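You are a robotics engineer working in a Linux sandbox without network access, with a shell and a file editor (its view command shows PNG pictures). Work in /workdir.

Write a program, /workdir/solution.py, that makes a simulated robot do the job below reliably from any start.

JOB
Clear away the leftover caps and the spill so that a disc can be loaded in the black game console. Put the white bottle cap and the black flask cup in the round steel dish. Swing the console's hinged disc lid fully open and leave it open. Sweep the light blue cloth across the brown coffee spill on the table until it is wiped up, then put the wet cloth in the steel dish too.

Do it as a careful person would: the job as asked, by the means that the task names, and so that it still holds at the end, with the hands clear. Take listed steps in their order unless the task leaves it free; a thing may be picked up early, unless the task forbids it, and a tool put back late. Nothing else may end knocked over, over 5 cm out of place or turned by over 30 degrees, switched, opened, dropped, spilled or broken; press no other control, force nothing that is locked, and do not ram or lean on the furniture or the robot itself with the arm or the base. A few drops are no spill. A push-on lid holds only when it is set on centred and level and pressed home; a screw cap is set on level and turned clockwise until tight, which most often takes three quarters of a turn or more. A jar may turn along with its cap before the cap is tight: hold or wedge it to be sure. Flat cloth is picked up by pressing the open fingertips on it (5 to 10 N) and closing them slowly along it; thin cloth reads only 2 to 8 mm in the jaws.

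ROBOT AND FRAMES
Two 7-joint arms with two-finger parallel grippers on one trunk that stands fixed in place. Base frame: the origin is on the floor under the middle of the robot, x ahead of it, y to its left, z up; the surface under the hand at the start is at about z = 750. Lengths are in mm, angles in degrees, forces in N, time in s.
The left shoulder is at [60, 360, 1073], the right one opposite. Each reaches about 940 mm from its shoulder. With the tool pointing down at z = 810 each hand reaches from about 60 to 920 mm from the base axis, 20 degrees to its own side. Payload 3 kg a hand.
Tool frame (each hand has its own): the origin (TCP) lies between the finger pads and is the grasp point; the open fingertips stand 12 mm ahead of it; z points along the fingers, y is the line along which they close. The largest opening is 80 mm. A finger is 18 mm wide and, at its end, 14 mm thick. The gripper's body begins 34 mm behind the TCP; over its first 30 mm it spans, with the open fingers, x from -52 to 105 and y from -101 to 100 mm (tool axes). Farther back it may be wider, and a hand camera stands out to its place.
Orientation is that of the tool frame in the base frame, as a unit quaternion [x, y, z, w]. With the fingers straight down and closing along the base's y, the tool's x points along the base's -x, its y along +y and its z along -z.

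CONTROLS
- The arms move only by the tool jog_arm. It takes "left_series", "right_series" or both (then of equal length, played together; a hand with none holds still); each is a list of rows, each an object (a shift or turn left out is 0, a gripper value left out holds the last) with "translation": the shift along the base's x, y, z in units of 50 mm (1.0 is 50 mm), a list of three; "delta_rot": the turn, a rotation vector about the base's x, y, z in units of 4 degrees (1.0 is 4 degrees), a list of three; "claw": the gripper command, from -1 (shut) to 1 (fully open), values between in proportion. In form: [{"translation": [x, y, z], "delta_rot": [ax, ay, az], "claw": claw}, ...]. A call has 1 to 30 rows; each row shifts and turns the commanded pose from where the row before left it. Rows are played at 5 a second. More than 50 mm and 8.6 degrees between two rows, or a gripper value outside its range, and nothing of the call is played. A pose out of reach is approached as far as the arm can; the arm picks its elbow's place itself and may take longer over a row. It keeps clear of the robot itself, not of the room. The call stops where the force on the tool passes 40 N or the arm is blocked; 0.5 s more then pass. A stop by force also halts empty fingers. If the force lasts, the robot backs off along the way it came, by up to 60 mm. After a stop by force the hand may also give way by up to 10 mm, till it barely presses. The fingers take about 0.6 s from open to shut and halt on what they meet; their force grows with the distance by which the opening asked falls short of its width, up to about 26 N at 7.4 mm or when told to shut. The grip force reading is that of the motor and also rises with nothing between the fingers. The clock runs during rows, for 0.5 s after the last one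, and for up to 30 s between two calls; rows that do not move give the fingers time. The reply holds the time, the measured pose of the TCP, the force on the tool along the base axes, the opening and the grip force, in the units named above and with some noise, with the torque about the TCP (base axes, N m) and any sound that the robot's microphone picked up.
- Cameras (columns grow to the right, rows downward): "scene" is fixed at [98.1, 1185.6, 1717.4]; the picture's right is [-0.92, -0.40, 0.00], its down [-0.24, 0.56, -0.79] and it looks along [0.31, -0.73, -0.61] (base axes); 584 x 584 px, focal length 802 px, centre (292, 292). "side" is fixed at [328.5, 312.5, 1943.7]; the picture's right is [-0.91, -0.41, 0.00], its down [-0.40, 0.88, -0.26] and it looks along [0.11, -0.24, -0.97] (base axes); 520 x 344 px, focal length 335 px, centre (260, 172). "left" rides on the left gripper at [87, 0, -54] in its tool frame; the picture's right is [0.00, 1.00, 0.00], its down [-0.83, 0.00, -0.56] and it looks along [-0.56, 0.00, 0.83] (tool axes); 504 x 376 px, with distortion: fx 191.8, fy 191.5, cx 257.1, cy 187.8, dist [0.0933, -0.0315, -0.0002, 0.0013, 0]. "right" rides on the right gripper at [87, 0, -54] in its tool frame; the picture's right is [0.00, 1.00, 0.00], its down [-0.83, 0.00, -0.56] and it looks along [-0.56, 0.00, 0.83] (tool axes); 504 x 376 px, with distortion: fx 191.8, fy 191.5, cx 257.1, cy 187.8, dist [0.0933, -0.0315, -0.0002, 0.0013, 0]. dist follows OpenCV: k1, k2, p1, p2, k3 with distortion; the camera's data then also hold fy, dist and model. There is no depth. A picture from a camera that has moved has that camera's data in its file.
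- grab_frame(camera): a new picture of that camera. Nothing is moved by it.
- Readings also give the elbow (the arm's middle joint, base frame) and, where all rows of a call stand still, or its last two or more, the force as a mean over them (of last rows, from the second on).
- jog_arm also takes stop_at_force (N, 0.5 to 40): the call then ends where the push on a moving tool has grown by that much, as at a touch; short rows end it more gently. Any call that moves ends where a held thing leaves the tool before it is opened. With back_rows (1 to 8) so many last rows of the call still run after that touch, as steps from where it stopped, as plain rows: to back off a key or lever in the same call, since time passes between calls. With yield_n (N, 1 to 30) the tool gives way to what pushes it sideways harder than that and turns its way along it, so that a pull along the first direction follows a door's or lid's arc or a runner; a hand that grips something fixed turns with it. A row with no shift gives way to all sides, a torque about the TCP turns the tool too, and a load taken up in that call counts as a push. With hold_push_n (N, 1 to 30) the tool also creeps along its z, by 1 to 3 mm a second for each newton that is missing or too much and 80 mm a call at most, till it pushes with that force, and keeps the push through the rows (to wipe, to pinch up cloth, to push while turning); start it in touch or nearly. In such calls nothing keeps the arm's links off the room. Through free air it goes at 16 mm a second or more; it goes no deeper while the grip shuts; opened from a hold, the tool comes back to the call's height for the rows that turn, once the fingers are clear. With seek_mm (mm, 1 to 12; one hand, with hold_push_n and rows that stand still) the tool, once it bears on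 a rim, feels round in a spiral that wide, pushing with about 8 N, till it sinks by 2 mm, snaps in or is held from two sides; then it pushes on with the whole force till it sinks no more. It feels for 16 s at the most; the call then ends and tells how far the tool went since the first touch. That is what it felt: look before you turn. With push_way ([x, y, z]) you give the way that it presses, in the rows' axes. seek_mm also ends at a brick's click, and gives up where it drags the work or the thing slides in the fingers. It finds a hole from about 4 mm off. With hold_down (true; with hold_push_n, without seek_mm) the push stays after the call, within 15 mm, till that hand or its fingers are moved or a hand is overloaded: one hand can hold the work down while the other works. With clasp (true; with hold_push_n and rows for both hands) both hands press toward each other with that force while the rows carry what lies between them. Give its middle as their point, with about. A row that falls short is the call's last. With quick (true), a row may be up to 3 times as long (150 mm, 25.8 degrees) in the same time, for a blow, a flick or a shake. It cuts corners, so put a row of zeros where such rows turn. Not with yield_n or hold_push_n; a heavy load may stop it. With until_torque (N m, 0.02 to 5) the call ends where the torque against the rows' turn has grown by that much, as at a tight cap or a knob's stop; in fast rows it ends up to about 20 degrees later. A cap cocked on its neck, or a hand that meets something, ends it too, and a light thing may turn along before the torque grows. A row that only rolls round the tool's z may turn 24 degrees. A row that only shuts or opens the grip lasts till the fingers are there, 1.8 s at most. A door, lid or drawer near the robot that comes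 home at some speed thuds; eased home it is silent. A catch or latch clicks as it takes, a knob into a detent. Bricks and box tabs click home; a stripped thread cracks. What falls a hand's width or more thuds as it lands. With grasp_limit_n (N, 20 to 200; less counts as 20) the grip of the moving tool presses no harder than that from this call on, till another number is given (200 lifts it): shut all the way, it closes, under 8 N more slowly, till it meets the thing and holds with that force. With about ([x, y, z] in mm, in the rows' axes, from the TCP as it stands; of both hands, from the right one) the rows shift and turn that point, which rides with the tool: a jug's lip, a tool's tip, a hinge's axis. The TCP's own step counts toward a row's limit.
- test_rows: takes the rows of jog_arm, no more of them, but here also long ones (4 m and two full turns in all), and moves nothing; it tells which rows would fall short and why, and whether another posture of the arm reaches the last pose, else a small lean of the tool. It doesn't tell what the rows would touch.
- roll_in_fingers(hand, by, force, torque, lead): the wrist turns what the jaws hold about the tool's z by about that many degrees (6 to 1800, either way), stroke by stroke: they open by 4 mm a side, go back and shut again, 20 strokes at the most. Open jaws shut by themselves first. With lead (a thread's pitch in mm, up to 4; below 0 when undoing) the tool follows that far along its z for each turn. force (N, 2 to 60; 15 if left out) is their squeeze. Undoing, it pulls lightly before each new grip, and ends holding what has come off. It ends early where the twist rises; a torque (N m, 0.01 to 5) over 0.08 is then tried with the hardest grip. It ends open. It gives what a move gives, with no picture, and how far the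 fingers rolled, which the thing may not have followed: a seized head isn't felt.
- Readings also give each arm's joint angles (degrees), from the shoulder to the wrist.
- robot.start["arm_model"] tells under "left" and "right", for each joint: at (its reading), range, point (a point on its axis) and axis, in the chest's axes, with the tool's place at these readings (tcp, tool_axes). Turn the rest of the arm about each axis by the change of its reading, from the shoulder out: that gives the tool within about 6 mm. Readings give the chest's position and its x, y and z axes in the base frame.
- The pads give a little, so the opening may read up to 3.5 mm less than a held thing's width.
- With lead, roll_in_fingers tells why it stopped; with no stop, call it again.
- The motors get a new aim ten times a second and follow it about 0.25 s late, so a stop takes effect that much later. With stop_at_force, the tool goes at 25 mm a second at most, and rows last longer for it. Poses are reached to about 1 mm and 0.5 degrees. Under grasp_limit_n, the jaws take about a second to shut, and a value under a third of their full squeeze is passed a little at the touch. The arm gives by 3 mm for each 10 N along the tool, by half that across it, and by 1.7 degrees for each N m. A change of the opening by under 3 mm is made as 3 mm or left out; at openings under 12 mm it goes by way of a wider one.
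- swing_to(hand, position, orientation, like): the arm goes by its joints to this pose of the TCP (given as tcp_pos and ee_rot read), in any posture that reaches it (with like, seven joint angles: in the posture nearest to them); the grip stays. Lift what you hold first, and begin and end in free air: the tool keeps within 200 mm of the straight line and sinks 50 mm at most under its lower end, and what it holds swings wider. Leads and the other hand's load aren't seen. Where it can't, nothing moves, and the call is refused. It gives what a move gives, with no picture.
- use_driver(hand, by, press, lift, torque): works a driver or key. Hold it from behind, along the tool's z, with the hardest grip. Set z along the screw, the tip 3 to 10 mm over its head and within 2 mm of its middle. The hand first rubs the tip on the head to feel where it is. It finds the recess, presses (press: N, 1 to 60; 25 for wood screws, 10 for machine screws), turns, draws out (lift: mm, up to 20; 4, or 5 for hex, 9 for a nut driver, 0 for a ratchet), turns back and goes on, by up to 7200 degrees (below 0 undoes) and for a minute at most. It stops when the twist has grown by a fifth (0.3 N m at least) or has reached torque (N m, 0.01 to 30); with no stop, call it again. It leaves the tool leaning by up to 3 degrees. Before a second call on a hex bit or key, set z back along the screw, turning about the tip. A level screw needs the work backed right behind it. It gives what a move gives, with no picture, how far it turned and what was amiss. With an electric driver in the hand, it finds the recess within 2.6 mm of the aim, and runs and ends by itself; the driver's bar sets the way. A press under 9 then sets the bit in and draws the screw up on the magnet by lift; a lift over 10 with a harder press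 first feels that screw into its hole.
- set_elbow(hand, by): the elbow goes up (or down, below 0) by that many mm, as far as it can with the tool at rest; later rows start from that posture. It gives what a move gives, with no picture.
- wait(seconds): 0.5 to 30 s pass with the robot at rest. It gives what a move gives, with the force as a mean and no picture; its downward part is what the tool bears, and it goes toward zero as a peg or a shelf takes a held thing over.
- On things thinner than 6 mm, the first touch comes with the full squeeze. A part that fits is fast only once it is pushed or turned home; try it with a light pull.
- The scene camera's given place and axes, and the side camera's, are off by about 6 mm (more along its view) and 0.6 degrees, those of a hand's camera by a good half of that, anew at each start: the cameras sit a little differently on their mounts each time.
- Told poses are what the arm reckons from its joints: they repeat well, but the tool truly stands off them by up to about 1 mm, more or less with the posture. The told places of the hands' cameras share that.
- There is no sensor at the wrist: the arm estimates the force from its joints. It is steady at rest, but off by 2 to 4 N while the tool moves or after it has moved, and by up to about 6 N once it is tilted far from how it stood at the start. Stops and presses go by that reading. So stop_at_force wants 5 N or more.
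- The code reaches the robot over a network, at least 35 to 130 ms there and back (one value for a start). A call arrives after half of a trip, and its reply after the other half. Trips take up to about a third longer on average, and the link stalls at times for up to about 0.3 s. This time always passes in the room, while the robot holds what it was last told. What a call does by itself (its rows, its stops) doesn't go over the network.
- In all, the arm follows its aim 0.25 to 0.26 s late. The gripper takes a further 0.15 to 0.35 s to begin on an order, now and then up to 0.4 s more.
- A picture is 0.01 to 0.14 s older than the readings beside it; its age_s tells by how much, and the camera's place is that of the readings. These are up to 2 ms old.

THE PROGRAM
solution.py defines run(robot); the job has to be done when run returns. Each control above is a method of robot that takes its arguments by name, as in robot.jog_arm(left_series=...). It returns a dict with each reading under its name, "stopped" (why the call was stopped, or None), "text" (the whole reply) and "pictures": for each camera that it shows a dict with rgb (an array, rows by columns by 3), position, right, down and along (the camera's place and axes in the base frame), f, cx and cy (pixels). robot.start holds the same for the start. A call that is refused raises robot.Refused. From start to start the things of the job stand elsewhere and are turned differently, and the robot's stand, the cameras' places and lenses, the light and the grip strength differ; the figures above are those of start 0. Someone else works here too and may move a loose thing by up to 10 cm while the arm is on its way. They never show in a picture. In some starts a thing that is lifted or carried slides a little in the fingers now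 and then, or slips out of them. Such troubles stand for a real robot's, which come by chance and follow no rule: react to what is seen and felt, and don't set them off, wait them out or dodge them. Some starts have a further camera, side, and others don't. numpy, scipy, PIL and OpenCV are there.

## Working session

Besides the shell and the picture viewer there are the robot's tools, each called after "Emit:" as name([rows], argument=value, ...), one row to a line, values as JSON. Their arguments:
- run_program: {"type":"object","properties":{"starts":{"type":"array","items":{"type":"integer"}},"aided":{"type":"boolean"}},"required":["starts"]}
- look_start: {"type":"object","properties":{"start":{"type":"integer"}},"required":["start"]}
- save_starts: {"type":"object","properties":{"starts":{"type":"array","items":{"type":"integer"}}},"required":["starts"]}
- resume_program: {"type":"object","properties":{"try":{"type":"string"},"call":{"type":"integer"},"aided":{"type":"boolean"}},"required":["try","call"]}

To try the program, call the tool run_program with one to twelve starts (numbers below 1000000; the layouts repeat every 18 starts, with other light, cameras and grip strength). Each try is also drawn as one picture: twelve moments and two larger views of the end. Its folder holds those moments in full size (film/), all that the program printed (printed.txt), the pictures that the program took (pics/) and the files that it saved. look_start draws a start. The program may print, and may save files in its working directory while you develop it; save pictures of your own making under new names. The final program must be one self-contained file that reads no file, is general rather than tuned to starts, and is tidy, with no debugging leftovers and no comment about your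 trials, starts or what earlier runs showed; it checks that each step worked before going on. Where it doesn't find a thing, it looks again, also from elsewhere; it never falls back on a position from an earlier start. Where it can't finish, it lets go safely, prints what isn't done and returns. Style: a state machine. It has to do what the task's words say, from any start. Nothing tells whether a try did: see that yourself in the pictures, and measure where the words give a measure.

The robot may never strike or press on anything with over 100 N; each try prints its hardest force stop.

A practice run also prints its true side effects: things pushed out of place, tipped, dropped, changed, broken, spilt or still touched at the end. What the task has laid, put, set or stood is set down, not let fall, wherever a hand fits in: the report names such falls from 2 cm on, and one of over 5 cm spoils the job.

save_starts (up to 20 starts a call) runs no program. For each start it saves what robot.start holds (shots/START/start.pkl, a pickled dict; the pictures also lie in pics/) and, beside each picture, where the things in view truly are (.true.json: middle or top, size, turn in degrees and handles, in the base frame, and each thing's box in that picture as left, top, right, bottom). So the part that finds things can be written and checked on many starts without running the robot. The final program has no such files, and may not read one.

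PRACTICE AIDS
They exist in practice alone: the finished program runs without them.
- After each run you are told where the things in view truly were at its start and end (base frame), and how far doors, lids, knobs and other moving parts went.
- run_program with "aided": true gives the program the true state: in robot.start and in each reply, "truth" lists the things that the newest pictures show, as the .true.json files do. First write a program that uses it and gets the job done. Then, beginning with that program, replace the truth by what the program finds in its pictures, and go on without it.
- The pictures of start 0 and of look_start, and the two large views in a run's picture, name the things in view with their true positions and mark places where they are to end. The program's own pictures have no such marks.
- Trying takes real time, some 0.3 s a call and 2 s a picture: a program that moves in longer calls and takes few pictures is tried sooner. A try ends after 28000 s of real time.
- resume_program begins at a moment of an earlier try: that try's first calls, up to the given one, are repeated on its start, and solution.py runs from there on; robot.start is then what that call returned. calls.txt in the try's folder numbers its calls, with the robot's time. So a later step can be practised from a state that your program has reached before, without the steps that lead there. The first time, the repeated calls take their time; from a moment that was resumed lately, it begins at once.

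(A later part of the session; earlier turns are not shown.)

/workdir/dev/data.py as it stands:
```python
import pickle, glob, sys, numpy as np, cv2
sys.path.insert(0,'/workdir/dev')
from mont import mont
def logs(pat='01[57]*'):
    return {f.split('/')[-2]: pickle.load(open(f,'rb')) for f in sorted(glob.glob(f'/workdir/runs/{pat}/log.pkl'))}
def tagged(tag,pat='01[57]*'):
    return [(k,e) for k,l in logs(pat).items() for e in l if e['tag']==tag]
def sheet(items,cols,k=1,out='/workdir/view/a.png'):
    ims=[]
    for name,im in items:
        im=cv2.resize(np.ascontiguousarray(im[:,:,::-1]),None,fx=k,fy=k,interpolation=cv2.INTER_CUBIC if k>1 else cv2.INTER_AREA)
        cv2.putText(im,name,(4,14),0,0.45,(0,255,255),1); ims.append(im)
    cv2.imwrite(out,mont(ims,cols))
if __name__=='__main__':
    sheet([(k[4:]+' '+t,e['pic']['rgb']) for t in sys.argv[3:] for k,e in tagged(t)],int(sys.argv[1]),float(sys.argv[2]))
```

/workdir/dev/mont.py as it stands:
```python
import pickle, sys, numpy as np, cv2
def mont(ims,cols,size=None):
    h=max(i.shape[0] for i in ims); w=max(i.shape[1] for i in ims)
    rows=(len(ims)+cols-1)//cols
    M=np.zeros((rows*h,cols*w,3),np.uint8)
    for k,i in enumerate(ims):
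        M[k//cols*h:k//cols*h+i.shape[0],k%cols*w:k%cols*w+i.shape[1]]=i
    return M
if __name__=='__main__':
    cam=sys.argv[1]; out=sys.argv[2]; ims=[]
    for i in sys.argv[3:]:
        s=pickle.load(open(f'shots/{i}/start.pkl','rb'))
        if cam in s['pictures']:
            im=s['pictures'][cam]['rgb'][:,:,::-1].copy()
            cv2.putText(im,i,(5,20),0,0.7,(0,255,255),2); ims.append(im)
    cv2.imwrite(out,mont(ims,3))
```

View /workdir/runs/018_start100/film.png

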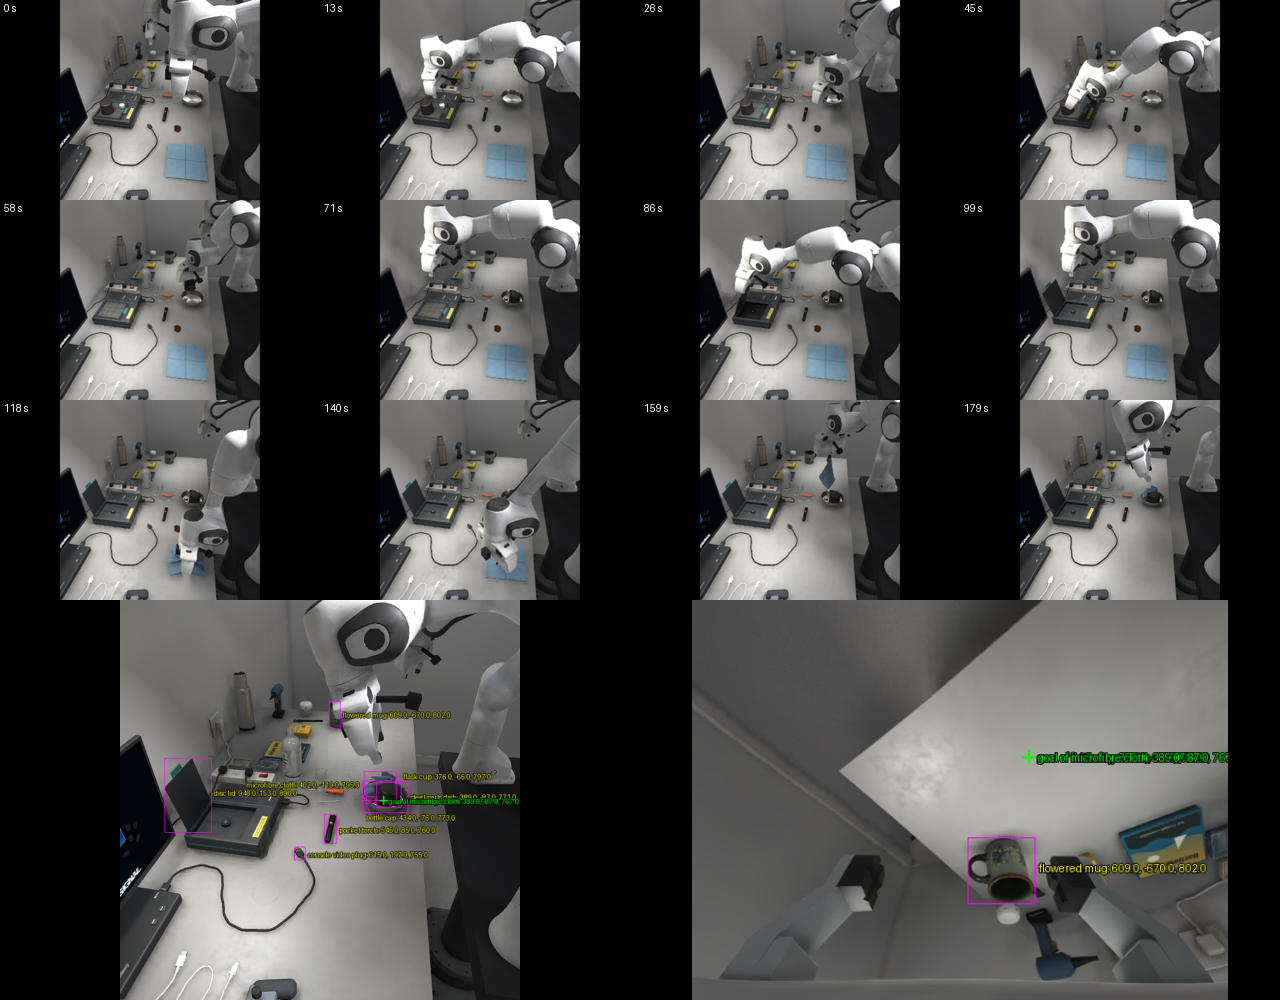

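Emit:
run_program(starts=[102,103,104,105,106,107,108,109])

```text
start 102: the program ran to its end; ended at 192 s after 100 calls; force stops 0; side effects: none; picture: runs/019_start102/film.png
truly, at the start (base frame, mm): bottle cap middle [750.0, 170.0, 819.0], turned -90.0 degrees; steel parts dish middle [305.0, -27.0, 771.0], turned -156.0 degrees; flask cup middle [820.0, 220.0, 844.0], turned -90.0 degrees; disc lid middle [796.0, 203.0, 809.0], turned to -0.0 degrees (shut 0.0, open 100.0); microfibre cloth middle [350.0, 428.0, 753.0], its own corners [[254.0, 511.0, 754.0], [266.0, 333.0, 753.0], [445.0, 345.0, 755.0], [434.0, 524.0, 753.0]], 100% lying open; hook pick middle [545.0, -55.0, 758.0], turned 1.0 degrees; cotton bud middle [520.0, -8.0, 752.0], turned 17.0 degrees; torch button middle [495.0, 120.0, 770.0], slid to -0.0 (shut 0.0, open 2.0); wooden toothpick middle [515.0, -102.0, 751.0], turned 13.0 degrees; pocket torch middle [495.0, 135.0, 760.0], turned -90.0 degrees; console power plug middle [657.0, 52.0, 779.0], turned -90.0 degrees; small glass dish middle [575.0, -145.0, 767.0], turned -90.0 degrees; console power button middle [722.0, 66.0, 807.0], slid to -0.0 (shut 0.0, open 2.0); console power cord middle [692.0, -4.0, 763.0]; alcohol bottle middle [589.0, -279.0, 846.0], turned 42.0 degrees; console video plug middle [565.0, 247.0, 755.0], turned -140.0 degrees
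truly, at the end (base frame, mm): bottle cap middle [351.0, -14.0, 773.0], turned -104.0 degrees; steel parts dish middle [306.0, -27.0, 771.0], turned -154.0 degrees; flask cup middle [291.0, -7.0, 797.0], turned -144.0 degrees; disc lid middle [890.0, 203.0, 890.0], turned to 100.0 degrees (shut 0.0, open 100.0); microfibre cloth middle [317.0, -61.0, 790.0], its own corners [[317.0, -64.0, 766.0], [331.0, -19.0, 766.0], [317.0, -71.0, 768.0], [358.0, -75.0, 825.0]], 20% lying open; flowered mug middle [559.0, -620.0, 802.0], turned -131.0 degrees; torch button middle [495.0, 120.0, 770.0], slid to -0.0 (shut 0.0, open 2.0); pocket torch middle [495.0, 135.0, 760.0], turned -90.0 degrees; console video plug middle [565.0, 247.0, 755.0], turned -140.0 degrees; alcohol bottle middle [589.0, -279.0, 846.0], turned 42.0 degrees; cotton bud middle [520.0, -8.0, 752.0], turned 17.0 degrees
truly, parts that move: disc lid turns from 0 (shut) to 100 (open) degrees: -0 at the start, -0 to 100 on the way, 100 at the end; torch button slides from 0 (shut) to 2 (open) mm: -0 at the start, -0 to -0 on the way, -0 at the end; console power button slides from 0 (shut) to 2 (open) mm: -0 at the start, -0 to -0 on the way, -0 at the end; power strip switch turns from -12 (shut) to 12 (open) degrees: 12 at the start, 12 to 12 on the way, 12 at the end; monitor power button slides from 0 (shut) to 2 (open) mm: -0 at the start, -0 to -0 on the way, -0 at the end; monitor screen turns from -3 (shut) to 12 (open) degrees: -0 at the start, -0 to -0 on the way, -0 at the end; disc spindle turns from 0 (shut) to 360 (open) degrees: 0 at the start, 0 to 0 on the way, 0 at the end; right thumb stick turns from 0 (shut) to 20 (open) degrees: 0 at the start, 0 to 0 on the way, 0 at the end
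   16 wipe spill None
cloth in/out 6364 512
All done.
13 plain lid 97.7 pics 20

start 103: the program ran to its end; ended at 198 s after 98 calls; force stops 0; side effects: none; picture: runs/019_start103/film.png
truly, at the start (base frame, mm): bottle cap middle [750.0, 120.0, 819.0], turned -90.0 degrees; steel parts dish middle [298.0, -150.0, 771.0], turned -36.0 degrees; flask cup middle [820.0, 170.0, 844.0], turned -90.0 degrees; disc lid middle [796.0, 153.0, 809.0], turned to -0.0 degrees (shut 0.0, open 100.0); microfibre cloth middle [350.0, 378.0, 753.0], its own corners [[254.0, 461.0, 754.0], [266.0, 283.0, 753.0], [445.0, 295.0, 755.0], [434.0, 474.0, 753.0]], 100% lying open; torch button middle [495.0, 70.0, 770.0], slid to -0.0 (shut 0.0, open 2.0); hook pick middle [545.0, -105.0, 758.0], turned 1.0 degrees; cotton bud middle [520.0, -58.0, 752.0], turned 17.0 degrees; right thumb stick middle [557.0, 591.0, 791.0], turned to 0.0 degrees (shut 0.0, open 20.0); pocket torch middle [495.0, 85.0, 760.0], turned -90.0 degrees; wooden toothpick middle [515.0, -152.0, 751.0], turned 13.0 degrees; monitor screen middle [890.0, 520.0, 988.0], turned to -0.0 degrees (shut -3.0, open 12.0); right stick dome middle [557.0, 591.0, 778.0], turned to 0.0 degrees (shut 0.0, open 20.0); number four button middle [532.0, 606.0, 779.0], slid to -0.0 (shut 0.0, open 2.0); number three button middle [532.0, 625.0, 779.0], slid to -0.0 (shut 0.0, open 2.0); small usb plug middle [626.0, 548.0, 754.0], turned 175.0 degrees
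truly, at the end (base frame, mm): bottle cap middle [344.0, -144.0, 773.0], turned -108.0 degrees; steel parts dish middle [298.0, -150.0, 771.0], turned -36.0 degrees; flask cup middle [286.0, -128.0, 797.0], turned -150.0 degrees; disc lid middle [890.0, 153.0, 890.0], turned to 100.0 degrees (shut 0.0, open 100.0); microfibre cloth middle [328.0, -188.0, 787.0], its own corners [[305.0, -217.0, 753.0], [380.0, -137.0, 789.0], [261.0, -199.0, 776.0], [317.0, -228.0, 808.0]], 28% lying open; flowered mug middle [559.0, -670.0, 802.0], turned -132.0 degrees; torch button middle [495.0, 70.0, 770.0], slid to -0.0 (shut 0.0, open 2.0); console video plug middle [565.0, 197.0, 755.0], turned -140.0 degrees; pocket torch middle [495.0, 85.0, 760.0], turned -90.0 degrees; alcohol bottle middle [587.0, -309.0, 846.0], turned 147.0 degrees
truly, parts that move: disc lid turns from 0 (shut) to 100 (open) degrees: -0 at the start, -0 to 100 on the way, 100 at the end; torch button slides from 0 (shut) to 2 (open) mm: -0 at the start, -0 to -0 on the way, -0 at the end; right thumb stick turns from 0 (shut) to 20 (open) degrees: 0 at the start, 0 to 0 on the way, 0 at the end; monitor screen turns from -3 (shut) to 12 (open) degrees: -0 at the start, -0 to -0 on the way, -0 at the end; right stick dome turns from 0 (shut) to 20 (open) degrees: 0 at the start, 0 to 0 on the way, 0 at the end; number four button slides from 0 (shut) to 2 (open) mm: -0 at the start, -0 to -0 on the way, -0 at the end; number three button slides from 0 (shut) to 2 (open) mm: -0 at the start, -0 to -0 on the way, -0 at the end; link button slides from 0 (shut) to 2 (open) mm: -0 at the start, -0 to -0 on the way, -0 at the end
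   16 wipe spill None
cloth in/out 6180 1540
All done.
13 plain lid 98.2 pics 20

start 104: the program ran to its end; ended at 229 s after 116 calls; force stops 0; side effects: none; picture: runs/019_start104/film.png
truly, at the start (base frame, mm): bottle cap middle [750.0, 170.0, 819.0], turned -90.0 degrees; steel parts dish middle [308.0, 16.0, 771.0], turned -79.0 degrees; flask cup middle [820.0, 220.0, 844.0], turned -90.0 degrees; disc lid middle [796.0, 203.0, 809.0], turned to -0.0 degrees (shut 0.0, open 100.0); microfibre cloth middle [350.0, 428.0, 753.0], its own corners [[254.0, 511.0, 754.0], [266.0, 333.0, 753.0], [445.0, 345.0, 755.0], [434.0, 524.0, 753.0]], 100% lying open; right thumb stick middle [557.0, 641.0, 791.0], turned to 0.0 degrees (shut 0.0, open 20.0); right stick dome middle [557.0, 641.0, 778.0], turned to 0.0 degrees (shut 0.0, open 20.0); number four button middle [532.0, 656.0, 779.0], slid to -0.0 (shut 0.0, open 2.0); hook pick middle [545.0, -55.0, 758.0], turned 1.0 degrees; number three button middle [532.0, 675.0, 779.0], slid to -0.0 (shut 0.0, open 2.0); wooden toothpick middle [515.0, -102.0, 751.0], turned 13.0 degrees; small glass dish middle [575.0, -145.0, 767.0], turned -90.0 degrees; video lead middle [662.0, 401.0, 754.0]; cotton bud middle [520.0, -8.0, 752.0], turned 17.0 degrees; console video plug middle [565.0, 247.0, 755.0], turned -140.0 degrees; number two button middle [532.0, 694.0, 779.0], slid to -0.0 (shut 0.0, open 2.0)
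truly, at the end (base frame, mm): bottle cap middle [357.0, 19.0, 773.0], turned -96.0 degrees; steel parts dish middle [310.0, 14.0, 771.0], turned -77.0 degrees; flask cup middle [299.0, 35.0, 797.0], turned -133.0 degrees; disc lid middle [889.0, 203.0, 890.0], turned to 100.0 degrees (shut 0.0, open 100.0); microfibre cloth middle [309.0, -20.0, 792.0], its own corners [[344.0, -45.0, 795.0], [357.0, 0.0, 766.0], [314.0, -47.0, 774.0], [299.0, -67.0, 762.0]], 25% lying open; flowered mug middle [559.0, -620.0, 802.0], turned -132.0 degrees; torch button middle [495.0, 120.0, 770.0], slid to -0.0 (shut 0.0, open 2.0); pocket torch middle [495.0, 135.0, 760.0], turned -90.0 degrees; alcohol bottle middle [592.0, -353.0, 846.0], turned -153.0 degrees; console video plug middle [565.0, 247.0, 755.0], turned -140.0 degrees
truly, parts that move: disc lid turns from 0 (shut) to 100 (open) degrees: -0 at the start, -0 to 100 on the way, 100 at the end; right thumb stick turns from 0 (shut) to 20 (open) degrees: 0 at the start, 0 to 0 on the way, 0 at the end; right stick dome turns from 0 (shut) to 20 (open) degrees: 0 at the start, 0 to 0 on the way, 0 at the end; number four button slides from 0 (shut) to 2 (open) mm: -0 at the start, -0 to -0 on the way, -0 at the end; number three button slides from 0 (shut) to 2 (open) mm: -0 at the start, -0 to -0 on the way, -0 at the end; number two button slides from 0 (shut) to 2 (open) mm: -0 at the start, -0 to -0 on the way, -0 at the end; link button slides from 0 (shut) to 2 (open) mm: -0 at the start, -0 to -0 on the way, -0 at the end; console power button slides from 0 (shut) to 2 (open) mm: -0 at the start, -0 to -0 on the way, -0 at the end
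   16 wipe spill None
   18 put_cloth/carry_to_dish/still_there dish None
put_cloth: the fingers are empty
   20 take_corner/sight cloth None
cloth in/out 7604 860
All done.
15 take_cap put_cap take_cup put_cup check_lid lift_lid push_lid check_lid take_cloth wipe take_corner put_cloth take_corner put_cloth check_cloth lid 97.3 pics 25

start 105: the program crashed; ended at 229 s after 118 calls; force stops 0; side effects: cloth is still touched; picture: runs/019_start105/film.png
truly, at the start (base frame, mm): bottle cap middle [800.0, 220.0, 819.0], turned -90.0 degrees; steel parts dish middle [377.0, 82.0, 771.0], turned -101.0 degrees; flask cup middle [870.0, 270.0, 844.0], turned -90.0 degrees; disc lid middle [846.0, 253.0, 809.0], turned to -0.0 degrees (shut 0.0, open 100.0); microfibre cloth middle [400.0, 478.0, 753.0], its own corners [[304.0, 561.0, 754.0], [316.0, 383.0, 753.0], [495.0, 395.0, 755.0], [484.0, 574.0, 753.0]], 100% lying open; right thumb stick middle [607.0, 691.0, 791.0], turned to 0.0 degrees (shut 0.0, open 20.0); number four button middle [582.0, 707.0, 779.0], slid to -0.0 (shut 0.0, open 2.0); right stick dome middle [607.0, 691.0, 778.0], turned to 0.0 degrees (shut 0.0, open 20.0); number three button middle [582.0, 726.0, 779.0], slid to -0.0 (shut 0.0, open 2.0); number two button middle [582.0, 745.0, 779.0], slid to -0.0 (shut 0.0, open 2.0); link button middle [606.0, 735.0, 779.0], slid to -0.0 (shut 0.0, open 2.0); console video plug middle [615.0, 297.0, 755.0], turned -140.0 degrees; alcohol bottle middle [555.0, -211.0, 846.0], turned 0.0 degrees; video lead middle [712.0, 452.0, 754.0]; game controller middle [580.0, 735.0, 764.0], turned -90.0 degrees; number one button middle [582.0, 764.0, 779.0], slid to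 -0.0 (shut 0.0, open 2.0)
truly, at the end (base frame, mm): bottle cap middle [411.0, 113.0, 773.0], turned -78.0 degrees; steel parts dish middle [376.0, 83.0, 771.0], turned -103.0 degrees; flask cup middle [355.0, 94.0, 797.0], turned -117.0 degrees; disc lid middle [940.0, 253.0, 890.0], turned to 100.0 degrees (shut 0.0, open 100.0); microfibre cloth middle [418.0, 101.0, 1006.0], its own corners [[415.0, 103.0, 961.0], [371.0, 117.0, 1011.0], [412.0, 72.0, 925.0], [459.0, 57.0, 968.0]], 19% lying open; torch button middle [545.0, 170.0, 770.0], slid to -0.0 (shut 0.0, open 2.0); pocket torch middle [545.0, 185.0, 760.0], turned -90.0 degrees; cotton bud middle [570.0, 42.0, 752.0], turned 17.0 degrees; hook pick middle [595.0, -5.0, 758.0], turned 1.0 degrees; flowered mug middle [609.0, -570.0, 802.0], turned -131.0 degrees; console video plug middle [615.0, 297.0, 755.0], turned -140.0 degrees; console power plug middle [707.0, 102.0, 779.0], turned -90.0 degrees; small glass dish middle [625.0, -95.0, 767.0], turned -90.0 degrees; console power button middle [772.0, 116.0, 807.0], slid to -0.0 (shut 0.0, open 2.0); alcohol bottle middle [555.0, -211.0, 846.0], turned 0.0 degrees; console power cord middle [742.0, 46.0, 763.0]
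truly, parts that move: disc lid turns from 0 (shut) to 100 (open) degrees: -0 at the start, -0 to 100 on the way, 100 at the end; right thumb stick turns from 0 (shut) to 20 (open) degrees: 0 at the start, 0 to 0 on the way, 0 at the end; number four button slides from 0 (shut) to 2 (open) mm: -0 at the start, -0 to -0 on the way, -0 at the end; right stick dome turns from 0 (shut) to 20 (open) degrees: 0 at the start, 0 to 0 on the way, 0 at the end; number three button slides from 0 (shut) to 2 (open) mm: -0 at the start, -0 to -0 on the way, -0 at the end; number two button slides from 0 (shut) to 2 (open) mm: -0 at the start, -0 to -0 on the way, -0 at the end; link button slides from 0 (shut) to 2 (open) mm: -0 at the start, -0 to -0 on the way, -0 at the end; number one button slides from 0 (shut) to 2 (open) mm: -0 at the start, -0 to -0 on the way, -0 at the end
   16 wipe spill None
   19 check_cloth/sight dish None
   20 check_cloth/sight/search dish None
   21 check_cloth/sight/search dish None
   22 check_cloth/sight/search dish None
   23 check_cloth/sight/search dish None
   24 check_cloth/sight/search dish None
check_cloth: the dish is nowhere to be seen
15 take_cap put_cap take_cup put_cup check_lid lift_lid push_lid check_lid take_cloth wipe take_corner put_cloth check_cloth take_corner put_cloth lid 97.7 pics 27
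Traceback (most recent call last):
  File "solution.py", line 874, in run
    try: job.run()
         ~~~~~~~^^
  File "solution.py", line 441, in run
    state = state()
  File "solution.py", line 870, in wrapped
    def wrapped(): trail.append(f.__name__); return f()
                                                    ~^^
  File "solution.py", line 822, in put_cloth
    dish = self.carry_to_dish(DISH_RIM + 60 + self.hang, 85)
  File "solution.py", line 618, in carry_to_dish
    arm, dish = self.arm, self.places['dish']
                          ~~~~~~~~~~~^^^^^^^^
KeyError: 'dish'

start 106: the program crashed; ended at 216 s after 118 calls; force stops 0; side effects: parts dish was pushed out of place; cloth is still touched; picture: runs/019_start106/film.png
truly, at the start (base frame, mm): bottle cap middle [750.0, 170.0, 819.0], turned -90.0 degrees; steel parts dish middle [375.0, -205.0, 771.0], turned 0.0 degrees; flask cup middle [820.0, 220.0, 844.0], turned -90.0 degrees; disc lid middle [796.0, 203.0, 809.0], turned to -0.0 degrees (shut 0.0, open 100.0); microfibre cloth middle [350.0, 428.0, 753.0], its own corners [[254.0, 511.0, 754.0], [266.0, 333.0, 753.0], [445.0, 345.0, 755.0], [434.0, 524.0, 753.0]], 100% lying open; alcohol bottle middle [675.0, -145.0, 846.0], turned -63.0 degrees; hook pick middle [545.0, -55.0, 758.0], turned 1.0 degrees; cotton bud middle [520.0, -8.0, 752.0], turned 17.0 degrees; wooden toothpick middle [515.0, -102.0, 751.0], turned 13.0 degrees; small glass dish middle [575.0, -145.0, 767.0], turned -90.0 degrees; torch button middle [495.0, 120.0, 770.0], slid to -0.0 (shut 0.0, open 2.0); console power plug middle [657.0, 52.0, 779.0], turned -90.0 degrees; pocket torch middle [495.0, 135.0, 760.0], turned -90.0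 degrees; console power button middle [722.0, 66.0, 807.0], slid to -0.0 (shut 0.0, open 2.0); console power cord middle [692.0, -4.0, 763.0]
truly, at the end (base frame, mm): bottle cap middle [433.0, -204.0, 773.0], turned -69.0 degrees; steel parts dish middle [399.0, -172.0, 771.0], turned -41.0 degrees; flask cup middle [411.0, -179.0, 806.0], turned 150.0 degrees; disc lid middle [890.0, 203.0, 890.0], turned to 100.0 degrees (shut 0.0, open 100.0); microfibre cloth middle [418.0, -214.0, 978.0], its own corners [[449.0, -198.0, 952.0], [420.0, -186.0, 1008.0], [388.0, -191.0, 897.0], [429.0, -257.0, 884.0]], 21% lying open; wooden toothpick middle [515.0, -102.0, 751.0], turned 13.0 degrees; small glass dish middle [575.0, -145.0, 767.0], turned -90.0 degrees; hook pick middle [545.0, -55.0, 758.0], turned 1.0 degrees; alcohol bottle middle [675.0, -145.0, 846.0], turned -63.0 degrees; flowered mug middle [559.0, -620.0, 802.0], turned -132.0 degrees; cotton bud middle [520.0, -8.0, 752.0], turned 17.0 degrees; console power plug middle [657.0, 51.0, 779.0], turned -90.0 degrees; console power cord middle [692.0, -4.0, 763.0]; blue case lid middle [745.0, -306.0, 763.0], turned to -0.0 degrees (shut 0.0, open 178.0); pocket torch middle [495.0, 135.0, 760.0], turned -90.0 degrees; disc case middle [745.0, -305.0, 756.0], turned -90.0 degrees
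truly, parts that move: disc lid turns from 0 (shut) to 100 (open) degrees: -0 at the start, -0 to 100 on the way, 100 at the end; torch button slides from 0 (shut) to 2 (open) mm: -0 at the start, -0 to -0 on the way, -0 at the end; console power button slides from 0 (shut) to 2 (open) mm: -0 at the start, -0 to -0 on the way, -0 at the end; blue case lid turns from 0 (shut) to 178 (open) degrees: -0 at the start, -0 to -0 on the way, -0 at the end; tester switch slides from 0 (shut) to 12 (open) mm: 0 at the start, 0 to 0 on the way, 0 at the end; power strip switch turns from -12 (shut) to 12 (open) degrees: 12 at the start, 12 to 12 on the way, 12 at the end; monitor power button slides from 0 (shut) to 2 (open) mm: -0 at the start, -0 to -0 on the way, -0 at the end; disc spindle turns from 0 (shut) to 360 (open) degrees: -0 at the start, -0 to -0 on the way, -0 at the end
   0 prepare dish None
   1 prepare/sight/search dish None
   18 wipe spill None
   21 check_cloth/sight dish None
   22 check_cloth/sight/search dish None
   23 check_cloth/sight/search dish None
   24 check_cloth/sight/search dish None
   25 check_cloth/sight/search dish None
   26 check_cloth/sight/search dish None
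check_cloth: the dish is nowhere to be seen
15 take_cap put_cap take_cup put_cup check_lid lift_lid push_lid check_lid take_cloth wipe take_corner put_cloth check_cloth take_corner put_cloth lid 98.2 pics 28
Traceback (most recent call last):
  File "solution.py", line 874, in run
    try: job.run()
         ~~~~~~~^^
  File "solution.py", line 441, in run
    state = state()
  File "solution.py", line 870, in wrapped
    def wrapped(): trail.append(f.__name__); return f()
                                                    ~^^
  File "solution.py", line 822, in put_cloth
    dish = self.carry_to_dish(DISH_RIM + 60 + self.hang, 85)
  File "solution.py", line 618, in carry_to_dish
    arm, dish = self.arm, self.places['dish']
                          ~~~~~~~~~~~^^^^^^^^
KeyError: 'dish'

start 107: the program ran to its end; ended at 191 s after 98 calls; force stops 0; side effects: none; picture: runs/019_start107/film.png
truly, at the start (base frame, mm): bottle cap middle [750.0, 170.0, 819.0], turned -90.0 degrees; steel parts dish middle [371.0, -71.0, 771.0], turned -76.0 degrees; flask cup middle [820.0, 220.0, 844.0], turned -90.0 degrees; disc lid middle [796.0, 203.0, 809.0], turned to -0.0 degrees (shut 0.0, open 100.0); microfibre cloth middle [350.0, 428.0, 753.0], its own corners [[254.0, 511.0, 754.0], [266.0, 333.0, 753.0], [445.0, 345.0, 755.0], [434.0, 524.0, 753.0]], 100% lying open; alcohol bottle middle [569.0, -257.0, 846.0], turned -133.0 degrees; hook pick middle [545.0, -55.0, 758.0], turned 1.0 degrees; console power button middle [722.0, 66.0, 807.0], slid to -0.0 (shut 0.0, open 2.0); console power plug middle [657.0, 52.0, 779.0], turned -90.0 degrees; small glass dish middle [575.0, -145.0, 767.0], turned -90.0 degrees; cotton bud middle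 [520.0, -8.0, 752.0], turned 17.0 degrees; wooden toothpick middle [515.0, -102.0, 751.0], turned 13.0 degrees; console power cord middle [692.0, -4.0, 763.0]; torch button middle [495.0, 120.0, 770.0], slid to -0.0 (shut 0.0, open 2.0); power strip switch middle [772.0, -75.0, 783.0], turned to 12.0 degrees (shut -12.0, open 12.0); pocket torch middle [495.0, 135.0, 760.0], turned -90.0 degrees
truly, at the end (base frame, mm): bottle cap middle [416.0, -59.0, 773.0], turned -99.0 degrees; steel parts dish middle [370.0, -70.0, 771.0], turned -76.0 degrees; flask cup middle [357.0, -50.0, 797.0], turned -134.0 degrees; disc lid middle [890.0, 203.0, 890.0], turned to 100.0 degrees (shut 0.0, open 100.0); microfibre cloth middle [405.0, -101.0, 795.0], its own corners [[402.0, -100.0, 767.0], [367.0, -103.0, 794.0], [361.0, -134.0, 782.0], [403.0, -157.0, 752.0]], 26% lying open; flowered mug middle [559.0, -620.0, 802.0], turned -131.0 degrees; torch button middle [495.0, 120.0, 770.0], slid to -0.0 (shut 0.0, open 2.0); pocket torch middle [495.0, 135.0, 760.0], turned -90.0 degrees; console video plug middle [565.0, 247.0, 755.0], turned -140.0 degrees; alcohol bottle middle [569.0, -257.0, 846.0], turned -133.0 degrees; cotton bud middle [520.0, -8.0, 752.0], turned 17.0 degrees
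truly, parts that move: disc lid turns from 0 (shut) to 100 (open) degrees: -0 at the start, -0 to 100 on the way, 100 at the end; console power button slides from 0 (shut) to 2 (open) mm: -0 at the start, -0 to -0 on the way, -0 at the end; torch button slides from 0 (shut) to 2 (open) mm: -0 at the start, -0 to -0 on the way, -0 at the end; power strip switch turns from -12 (shut) to 12 (open) degrees: 12 at the start, 12 to 12 on the way, 12 at the end; monitor power button slides from 0 (shut) to 2 (open) mm: -0 at the start, -0 to -0 on the way, -0 at the end; disc spindle turns from 0 (shut) to 360 (open) degrees: 0 at the start, 0 to 0 on the way, 0 at the end; right thumb stick turns from 0 (shut) to 20 (open) degrees: 0 at the start, 0 to 0 on the way, 0 at the end; number four button slides from 0 (shut) to 2 (open) mm: -0 at the start, -0 to -0 on the way, -0 at the end
   16 wipe spill None
cloth in/out 5856 1764
All done.
13 plain lid 98.5 pics 20

start 108: the program ran to its end; ended at 195 s after 100 calls; force stops 0; side effects: none; picture: runs/019_start108/film.png
truly, at the start (base frame, mm): bottle cap middle [750.0, 220.0, 819.0], turned -90.0 degrees; steel parts dish middle [298.0, -114.0, 771.0], turned -105.0 degrees; flask cup middle [820.0, 270.0, 844.0], turned -90.0 degrees; disc lid middle [796.0, 253.0, 809.0], turned to -0.0 degrees (shut 0.0, open 100.0); microfibre cloth middle [350.0, 478.0, 753.0], its own corners [[254.0, 561.0, 754.0], [266.0, 383.0, 753.0], [445.0, 395.0, 755.0], [434.0, 574.0, 753.0]], 100% lying open; alcohol bottle middle [571.0, -226.0, 846.0], turned -29.0 degrees; hook pick middle [545.0, -5.0, 758.0], turned 1.0 degrees; small glass dish middle [575.0, -95.0, 767.0], turned -90.0 degrees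; wooden toothpick middle [515.0, -52.0, 751.0], turned 13.0 degrees; cotton bud middle [520.0, 42.0, 752.0], turned 17.0 degrees; console power plug middle [657.0, 102.0, 779.0], turned -90.0 degrees; console power button middle [722.0, 116.0, 807.0], slid to -0.0 (shut 0.0, open 2.0); console power cord middle [692.0, 46.0, 763.0]; torch button middle [495.0, 170.0, 770.0], slid to -0.0 (shut 0.0, open 2.0)
truly, at the end (base frame, mm): bottle cap middle [344.0, -108.0, 773.0], turned -101.0 degrees; steel parts dish middle [298.0, -112.0, 771.0], turned -104.0 degrees; flask cup middle [290.0, -89.0, 797.0], turned -144.0 degrees; disc lid middle [889.0, 253.0, 890.0], turned to 100.0 degrees (shut 0.0, open 100.0); microfibre cloth middle [336.0, -135.0, 798.0], its own corners [[318.0, -171.0, 777.0], [350.0, -117.0, 786.0], [264.0, -159.0, 770.0], [323.0, -207.0, 793.0]], 28% lying open; flowered mug middle [559.0, -570.0, 802.0], turned -131.0 degrees; torch button middle [495.0, 170.0, 770.0], slid to -0.0 (shut 0.0, open 2.0); pocket torch middle [495.0, 185.0, 760.0], turned -90.0 degrees; console video plug middle [565.0, 297.0, 755.0], turned -140.0 degrees; cotton bud middle [520.0, 42.0, 752.0], turned 17.0 degrees; console power plug middle [657.0, 101.0, 779.0], turned -90.0 degrees; hook pick middle [545.0, -5.0, 758.0], turned 1.0 degrees; console power button middle [722.0, 115.0, 807.0], slid to -0.0 (shut 0.0, open 2.0)
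truly, parts that move: disc lid turns from 0 (shut) to 100 (open) degrees: -0 at the start, -0 to 100 on the way, 100 at the end; console power button slides from 0 (shut) to 2 (open) mm: -0 at the start, -0 to -0 on the way, -0 at the end; torch button slides from 0 (shut) to 2 (open) mm: -0 at the start, -0 to -0 on the way, -0 at the end; power strip switch turns from -12 (shut) to 12 (open) degrees: 12 at the start, 12 to 12 on the way, 12 at the end; blue case lid turns from 0 (shut) to 178 (open) degrees: -0 at the start, -0 to -0 on the way, -0 at the end; monitor power button slides from 0 (shut) to 2 (open) mm: -0 at the start, -0 to -0 on the way, -0 at the end; disc spindle turns from 0 (shut) to 360 (open) degrees: 0 at the start, 0 to 0 on the way, 0 at the end; right thumb stick turns from 0 (shut) to 20 (open) degrees: 0 at the start, 0 to 0 on the way, 0 at the end
   16 wipe spill None
cloth in/out 6724 2588
All done.
13 plain lid 98.0 pics 20

start 109: the program ran to its end; ended at 291 s after 172 calls; force stops 3, the hardest at 54 N; side effects: parts dish was pushed out of place; picture: runs/019_start109/film.png
truly, at the start (base frame, mm): bottle cap middle [750.0, 220.0, 819.0], turned -90.0 degrees; steel parts dish middle [313.0, -23.0, 771.0], turned -128.0 degrees; flask cup middle [820.0, 270.0, 844.0], turned -90.0 degrees; disc lid middle [796.0, 253.0, 809.0], turned to -0.0 degrees (shut 0.0, open 100.0); microfibre cloth middle [350.0, 478.0, 753.0], its own corners [[254.0, 561.0, 754.0], [266.0, 383.0, 753.0], [445.0, 395.0, 755.0], [434.0, 574.0, 753.0]], 100% lying open; alcohol bottle middle [500.0, -190.0, 846.0], turned 60.0 degrees; hook pick middle [545.0, -5.0, 758.0], turned 1.0 degrees; wooden toothpick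 middle [515.0, -52.0, 751.0], turned 13.0 degrees; small glass dish middle [575.0, -95.0, 767.0], turned -90.0 degrees; cotton bud middle [520.0, 42.0, 752.0], turned 17.0 degrees; console power plug middle [657.0, 102.0, 779.0], turned -90.0 degrees; console power button middle [722.0, 116.0, 807.0], slid to -0.0 (shut 0.0, open 2.0)
truly, at the end (base frame, mm): bottle cap middle [434.0, 7.0, 773.0], turned -98.0 degrees; steel parts dish middle [392.0, -14.0, 771.0], turned 177.0 degrees; flask cup middle [400.0, -16.0, 806.0], turned 131.0 degrees; disc lid middle [890.0, 253.0, 890.0], turned to 100.0 degrees (shut 0.0, open 100.0); microfibre cloth middle [345.0, -95.0, 772.0], its own corners [[387.0, -112.0, 753.0], [410.0, -106.0, 763.0], [390.0, -77.0, 811.0], [365.0, -39.0, 781.0]], 29% lying open; flowered mug middle [559.0, -570.0, 802.0], turned -131.0 degrees; torch button middle [495.0, 170.0, 770.0], slid to -0.0 (shut 0.0, open 2.0); pocket torch middle [495.0, 185.0, 760.0], turned -90.0 degrees; console video plug middle [565.0, 297.0, 755.0], turned -140.0 degrees; cotton bud middle [520.0, 42.0, 752.0], turned 17.0 degrees; console power plug middle [657.0, 102.0, 779.0], turned -90.0 degrees; hook pick middle [545.0, -5.0, 758.0], turned 1.0 degrees; console power button middle [722.0, 116.0, 807.0], slid to -0.0 (shut 0.0, open 2.0)
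truly, parts that move: disc lid turns from 0 (shut) to 100 (open) degrees: -0 at the start, -0 to 100 on the way, 100 at the end; console power button slides from 0 (shut) to 2 (open) mm: -0 at the start, -0 to -0 on the way, -0 at the end; torch button slides from 0 (shut) to 2 (open) mm: -0 at the start, -0 to -0 on the way, -0 at the end; power strip switch turns from -12 (shut) to 12 (open) degrees: 12 at the start, 12 to 12 on the way, 12 at the end; monitor power button slides from 0 (shut) to 2 (open) mm: -0 at the start, -0 to -0 on the way, -0 at the end; monitor screen turns from -3 (shut) to 12 (open) degrees: -0 at the start, -0 to -0 on the way, -0 at the end; disc spindle turns from 0 (shut) to 360 (open) degrees: 0 at the start, 0 to 0 on the way, 0 at the end; right thumb stick turns from 0 (shut) to 20 (open) degrees: 0 at the start, 0 to 0 on the way, 0 at the end
put_cup: stopped in row 6 (left hand): the held thing left the tool; the commanded pose is now the measured one
   9 take_cup/sight cup None
   10 take_cup/sight/search cup None
   11 take_cup/sight/search cup None
   22 wipe spill None
   24 put_cloth/carry_to_dish/still_there dish None
put_cloth: the fingers are empty
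   26 take_corner/sight cloth None
   30 put_cloth/carry_to_dish/still_there dish None
   31 put_cloth/carry_to_dish/sight dish [348.0, -12.0, 0.0]
put_cloth: the fingers are empty
   35 put_cloth/carry_to_dish/still_there dish None
   36 put_cloth/carry_to_dish/sight dish [391.0, -12.0, 0.0]
put_cloth: the fingers are empty
take_corner: stopped in row 2 (left hand): the force on the tool passed its limit at 51 N (the readings are from after the stop); the commanded pose is now the measured one
take_corner: stopped in row 2 (left hand): the force on the tool passed its limit at 45 N (the readings are from after the stop); the commanded pose is now the measured one
take_corner: stopped in row 2 (left hand): the force on the tool passed its limit at 54 N (the readings are from after the stop); the commanded pose is now the measured one
Not done: put the cloth in the dish
21 take_cap put_cap take_cup put_cup take_cup put_cup check_lid lift_lid push_lid check_lid take_cloth wipe take_corner put_cloth take_corner put_cloth take_corner put_cloth take_corner take_corner take_corner lid 98.6 pics 42
```

```bash
cd /workdir; python3 - <<'EOF'
import sys; sys.path.insert(0,'/workdir/dev')
from data import *
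L=logs('01[89]*'); items=[]
for k,l in L.items():
    print(k,[(i,e['gap']) for i,e in enumerate(l) if 'put_cloth' in e['tag']])
for k,ids in (('019_start104',(18,19,21,23,24)),('019_start105',(18,19,20,25,26)),('019_start106',(0,1,20,21,27)),('019_start109',(8,9,12,14,15)),('019_start109',(24,25,28,31,38))):
    for i in ids: e=L[k][i]; items.append((f"{k[9:]} {i} {e['tag'][-26:]} g{e['gap']}",e['pic']['rgb']))
sheet(items,5,0.7)
EOF
```

```text
018_start100 [(18, 4.2)]
018_start101 [(18, 4.4)]
019_start102 [(18, 4.3)]
019_start103 [(18, 5.9)]
019_start104 [(18, 4.4), (19, 79.8), (23, 7.0)]
019_start105 [(18, 4.7)]
019_start106 [(20, 4.1)]
019_start107 [(18, 4.2)]
019_start108 [(18, 4.6)]
019_start109 [(24, 4.3), (25, 79.9), (30, 4.7), (31, 79.6), (32, 79.6), (35, 4.3), (36, 79.6), (37, 79.6)]
```

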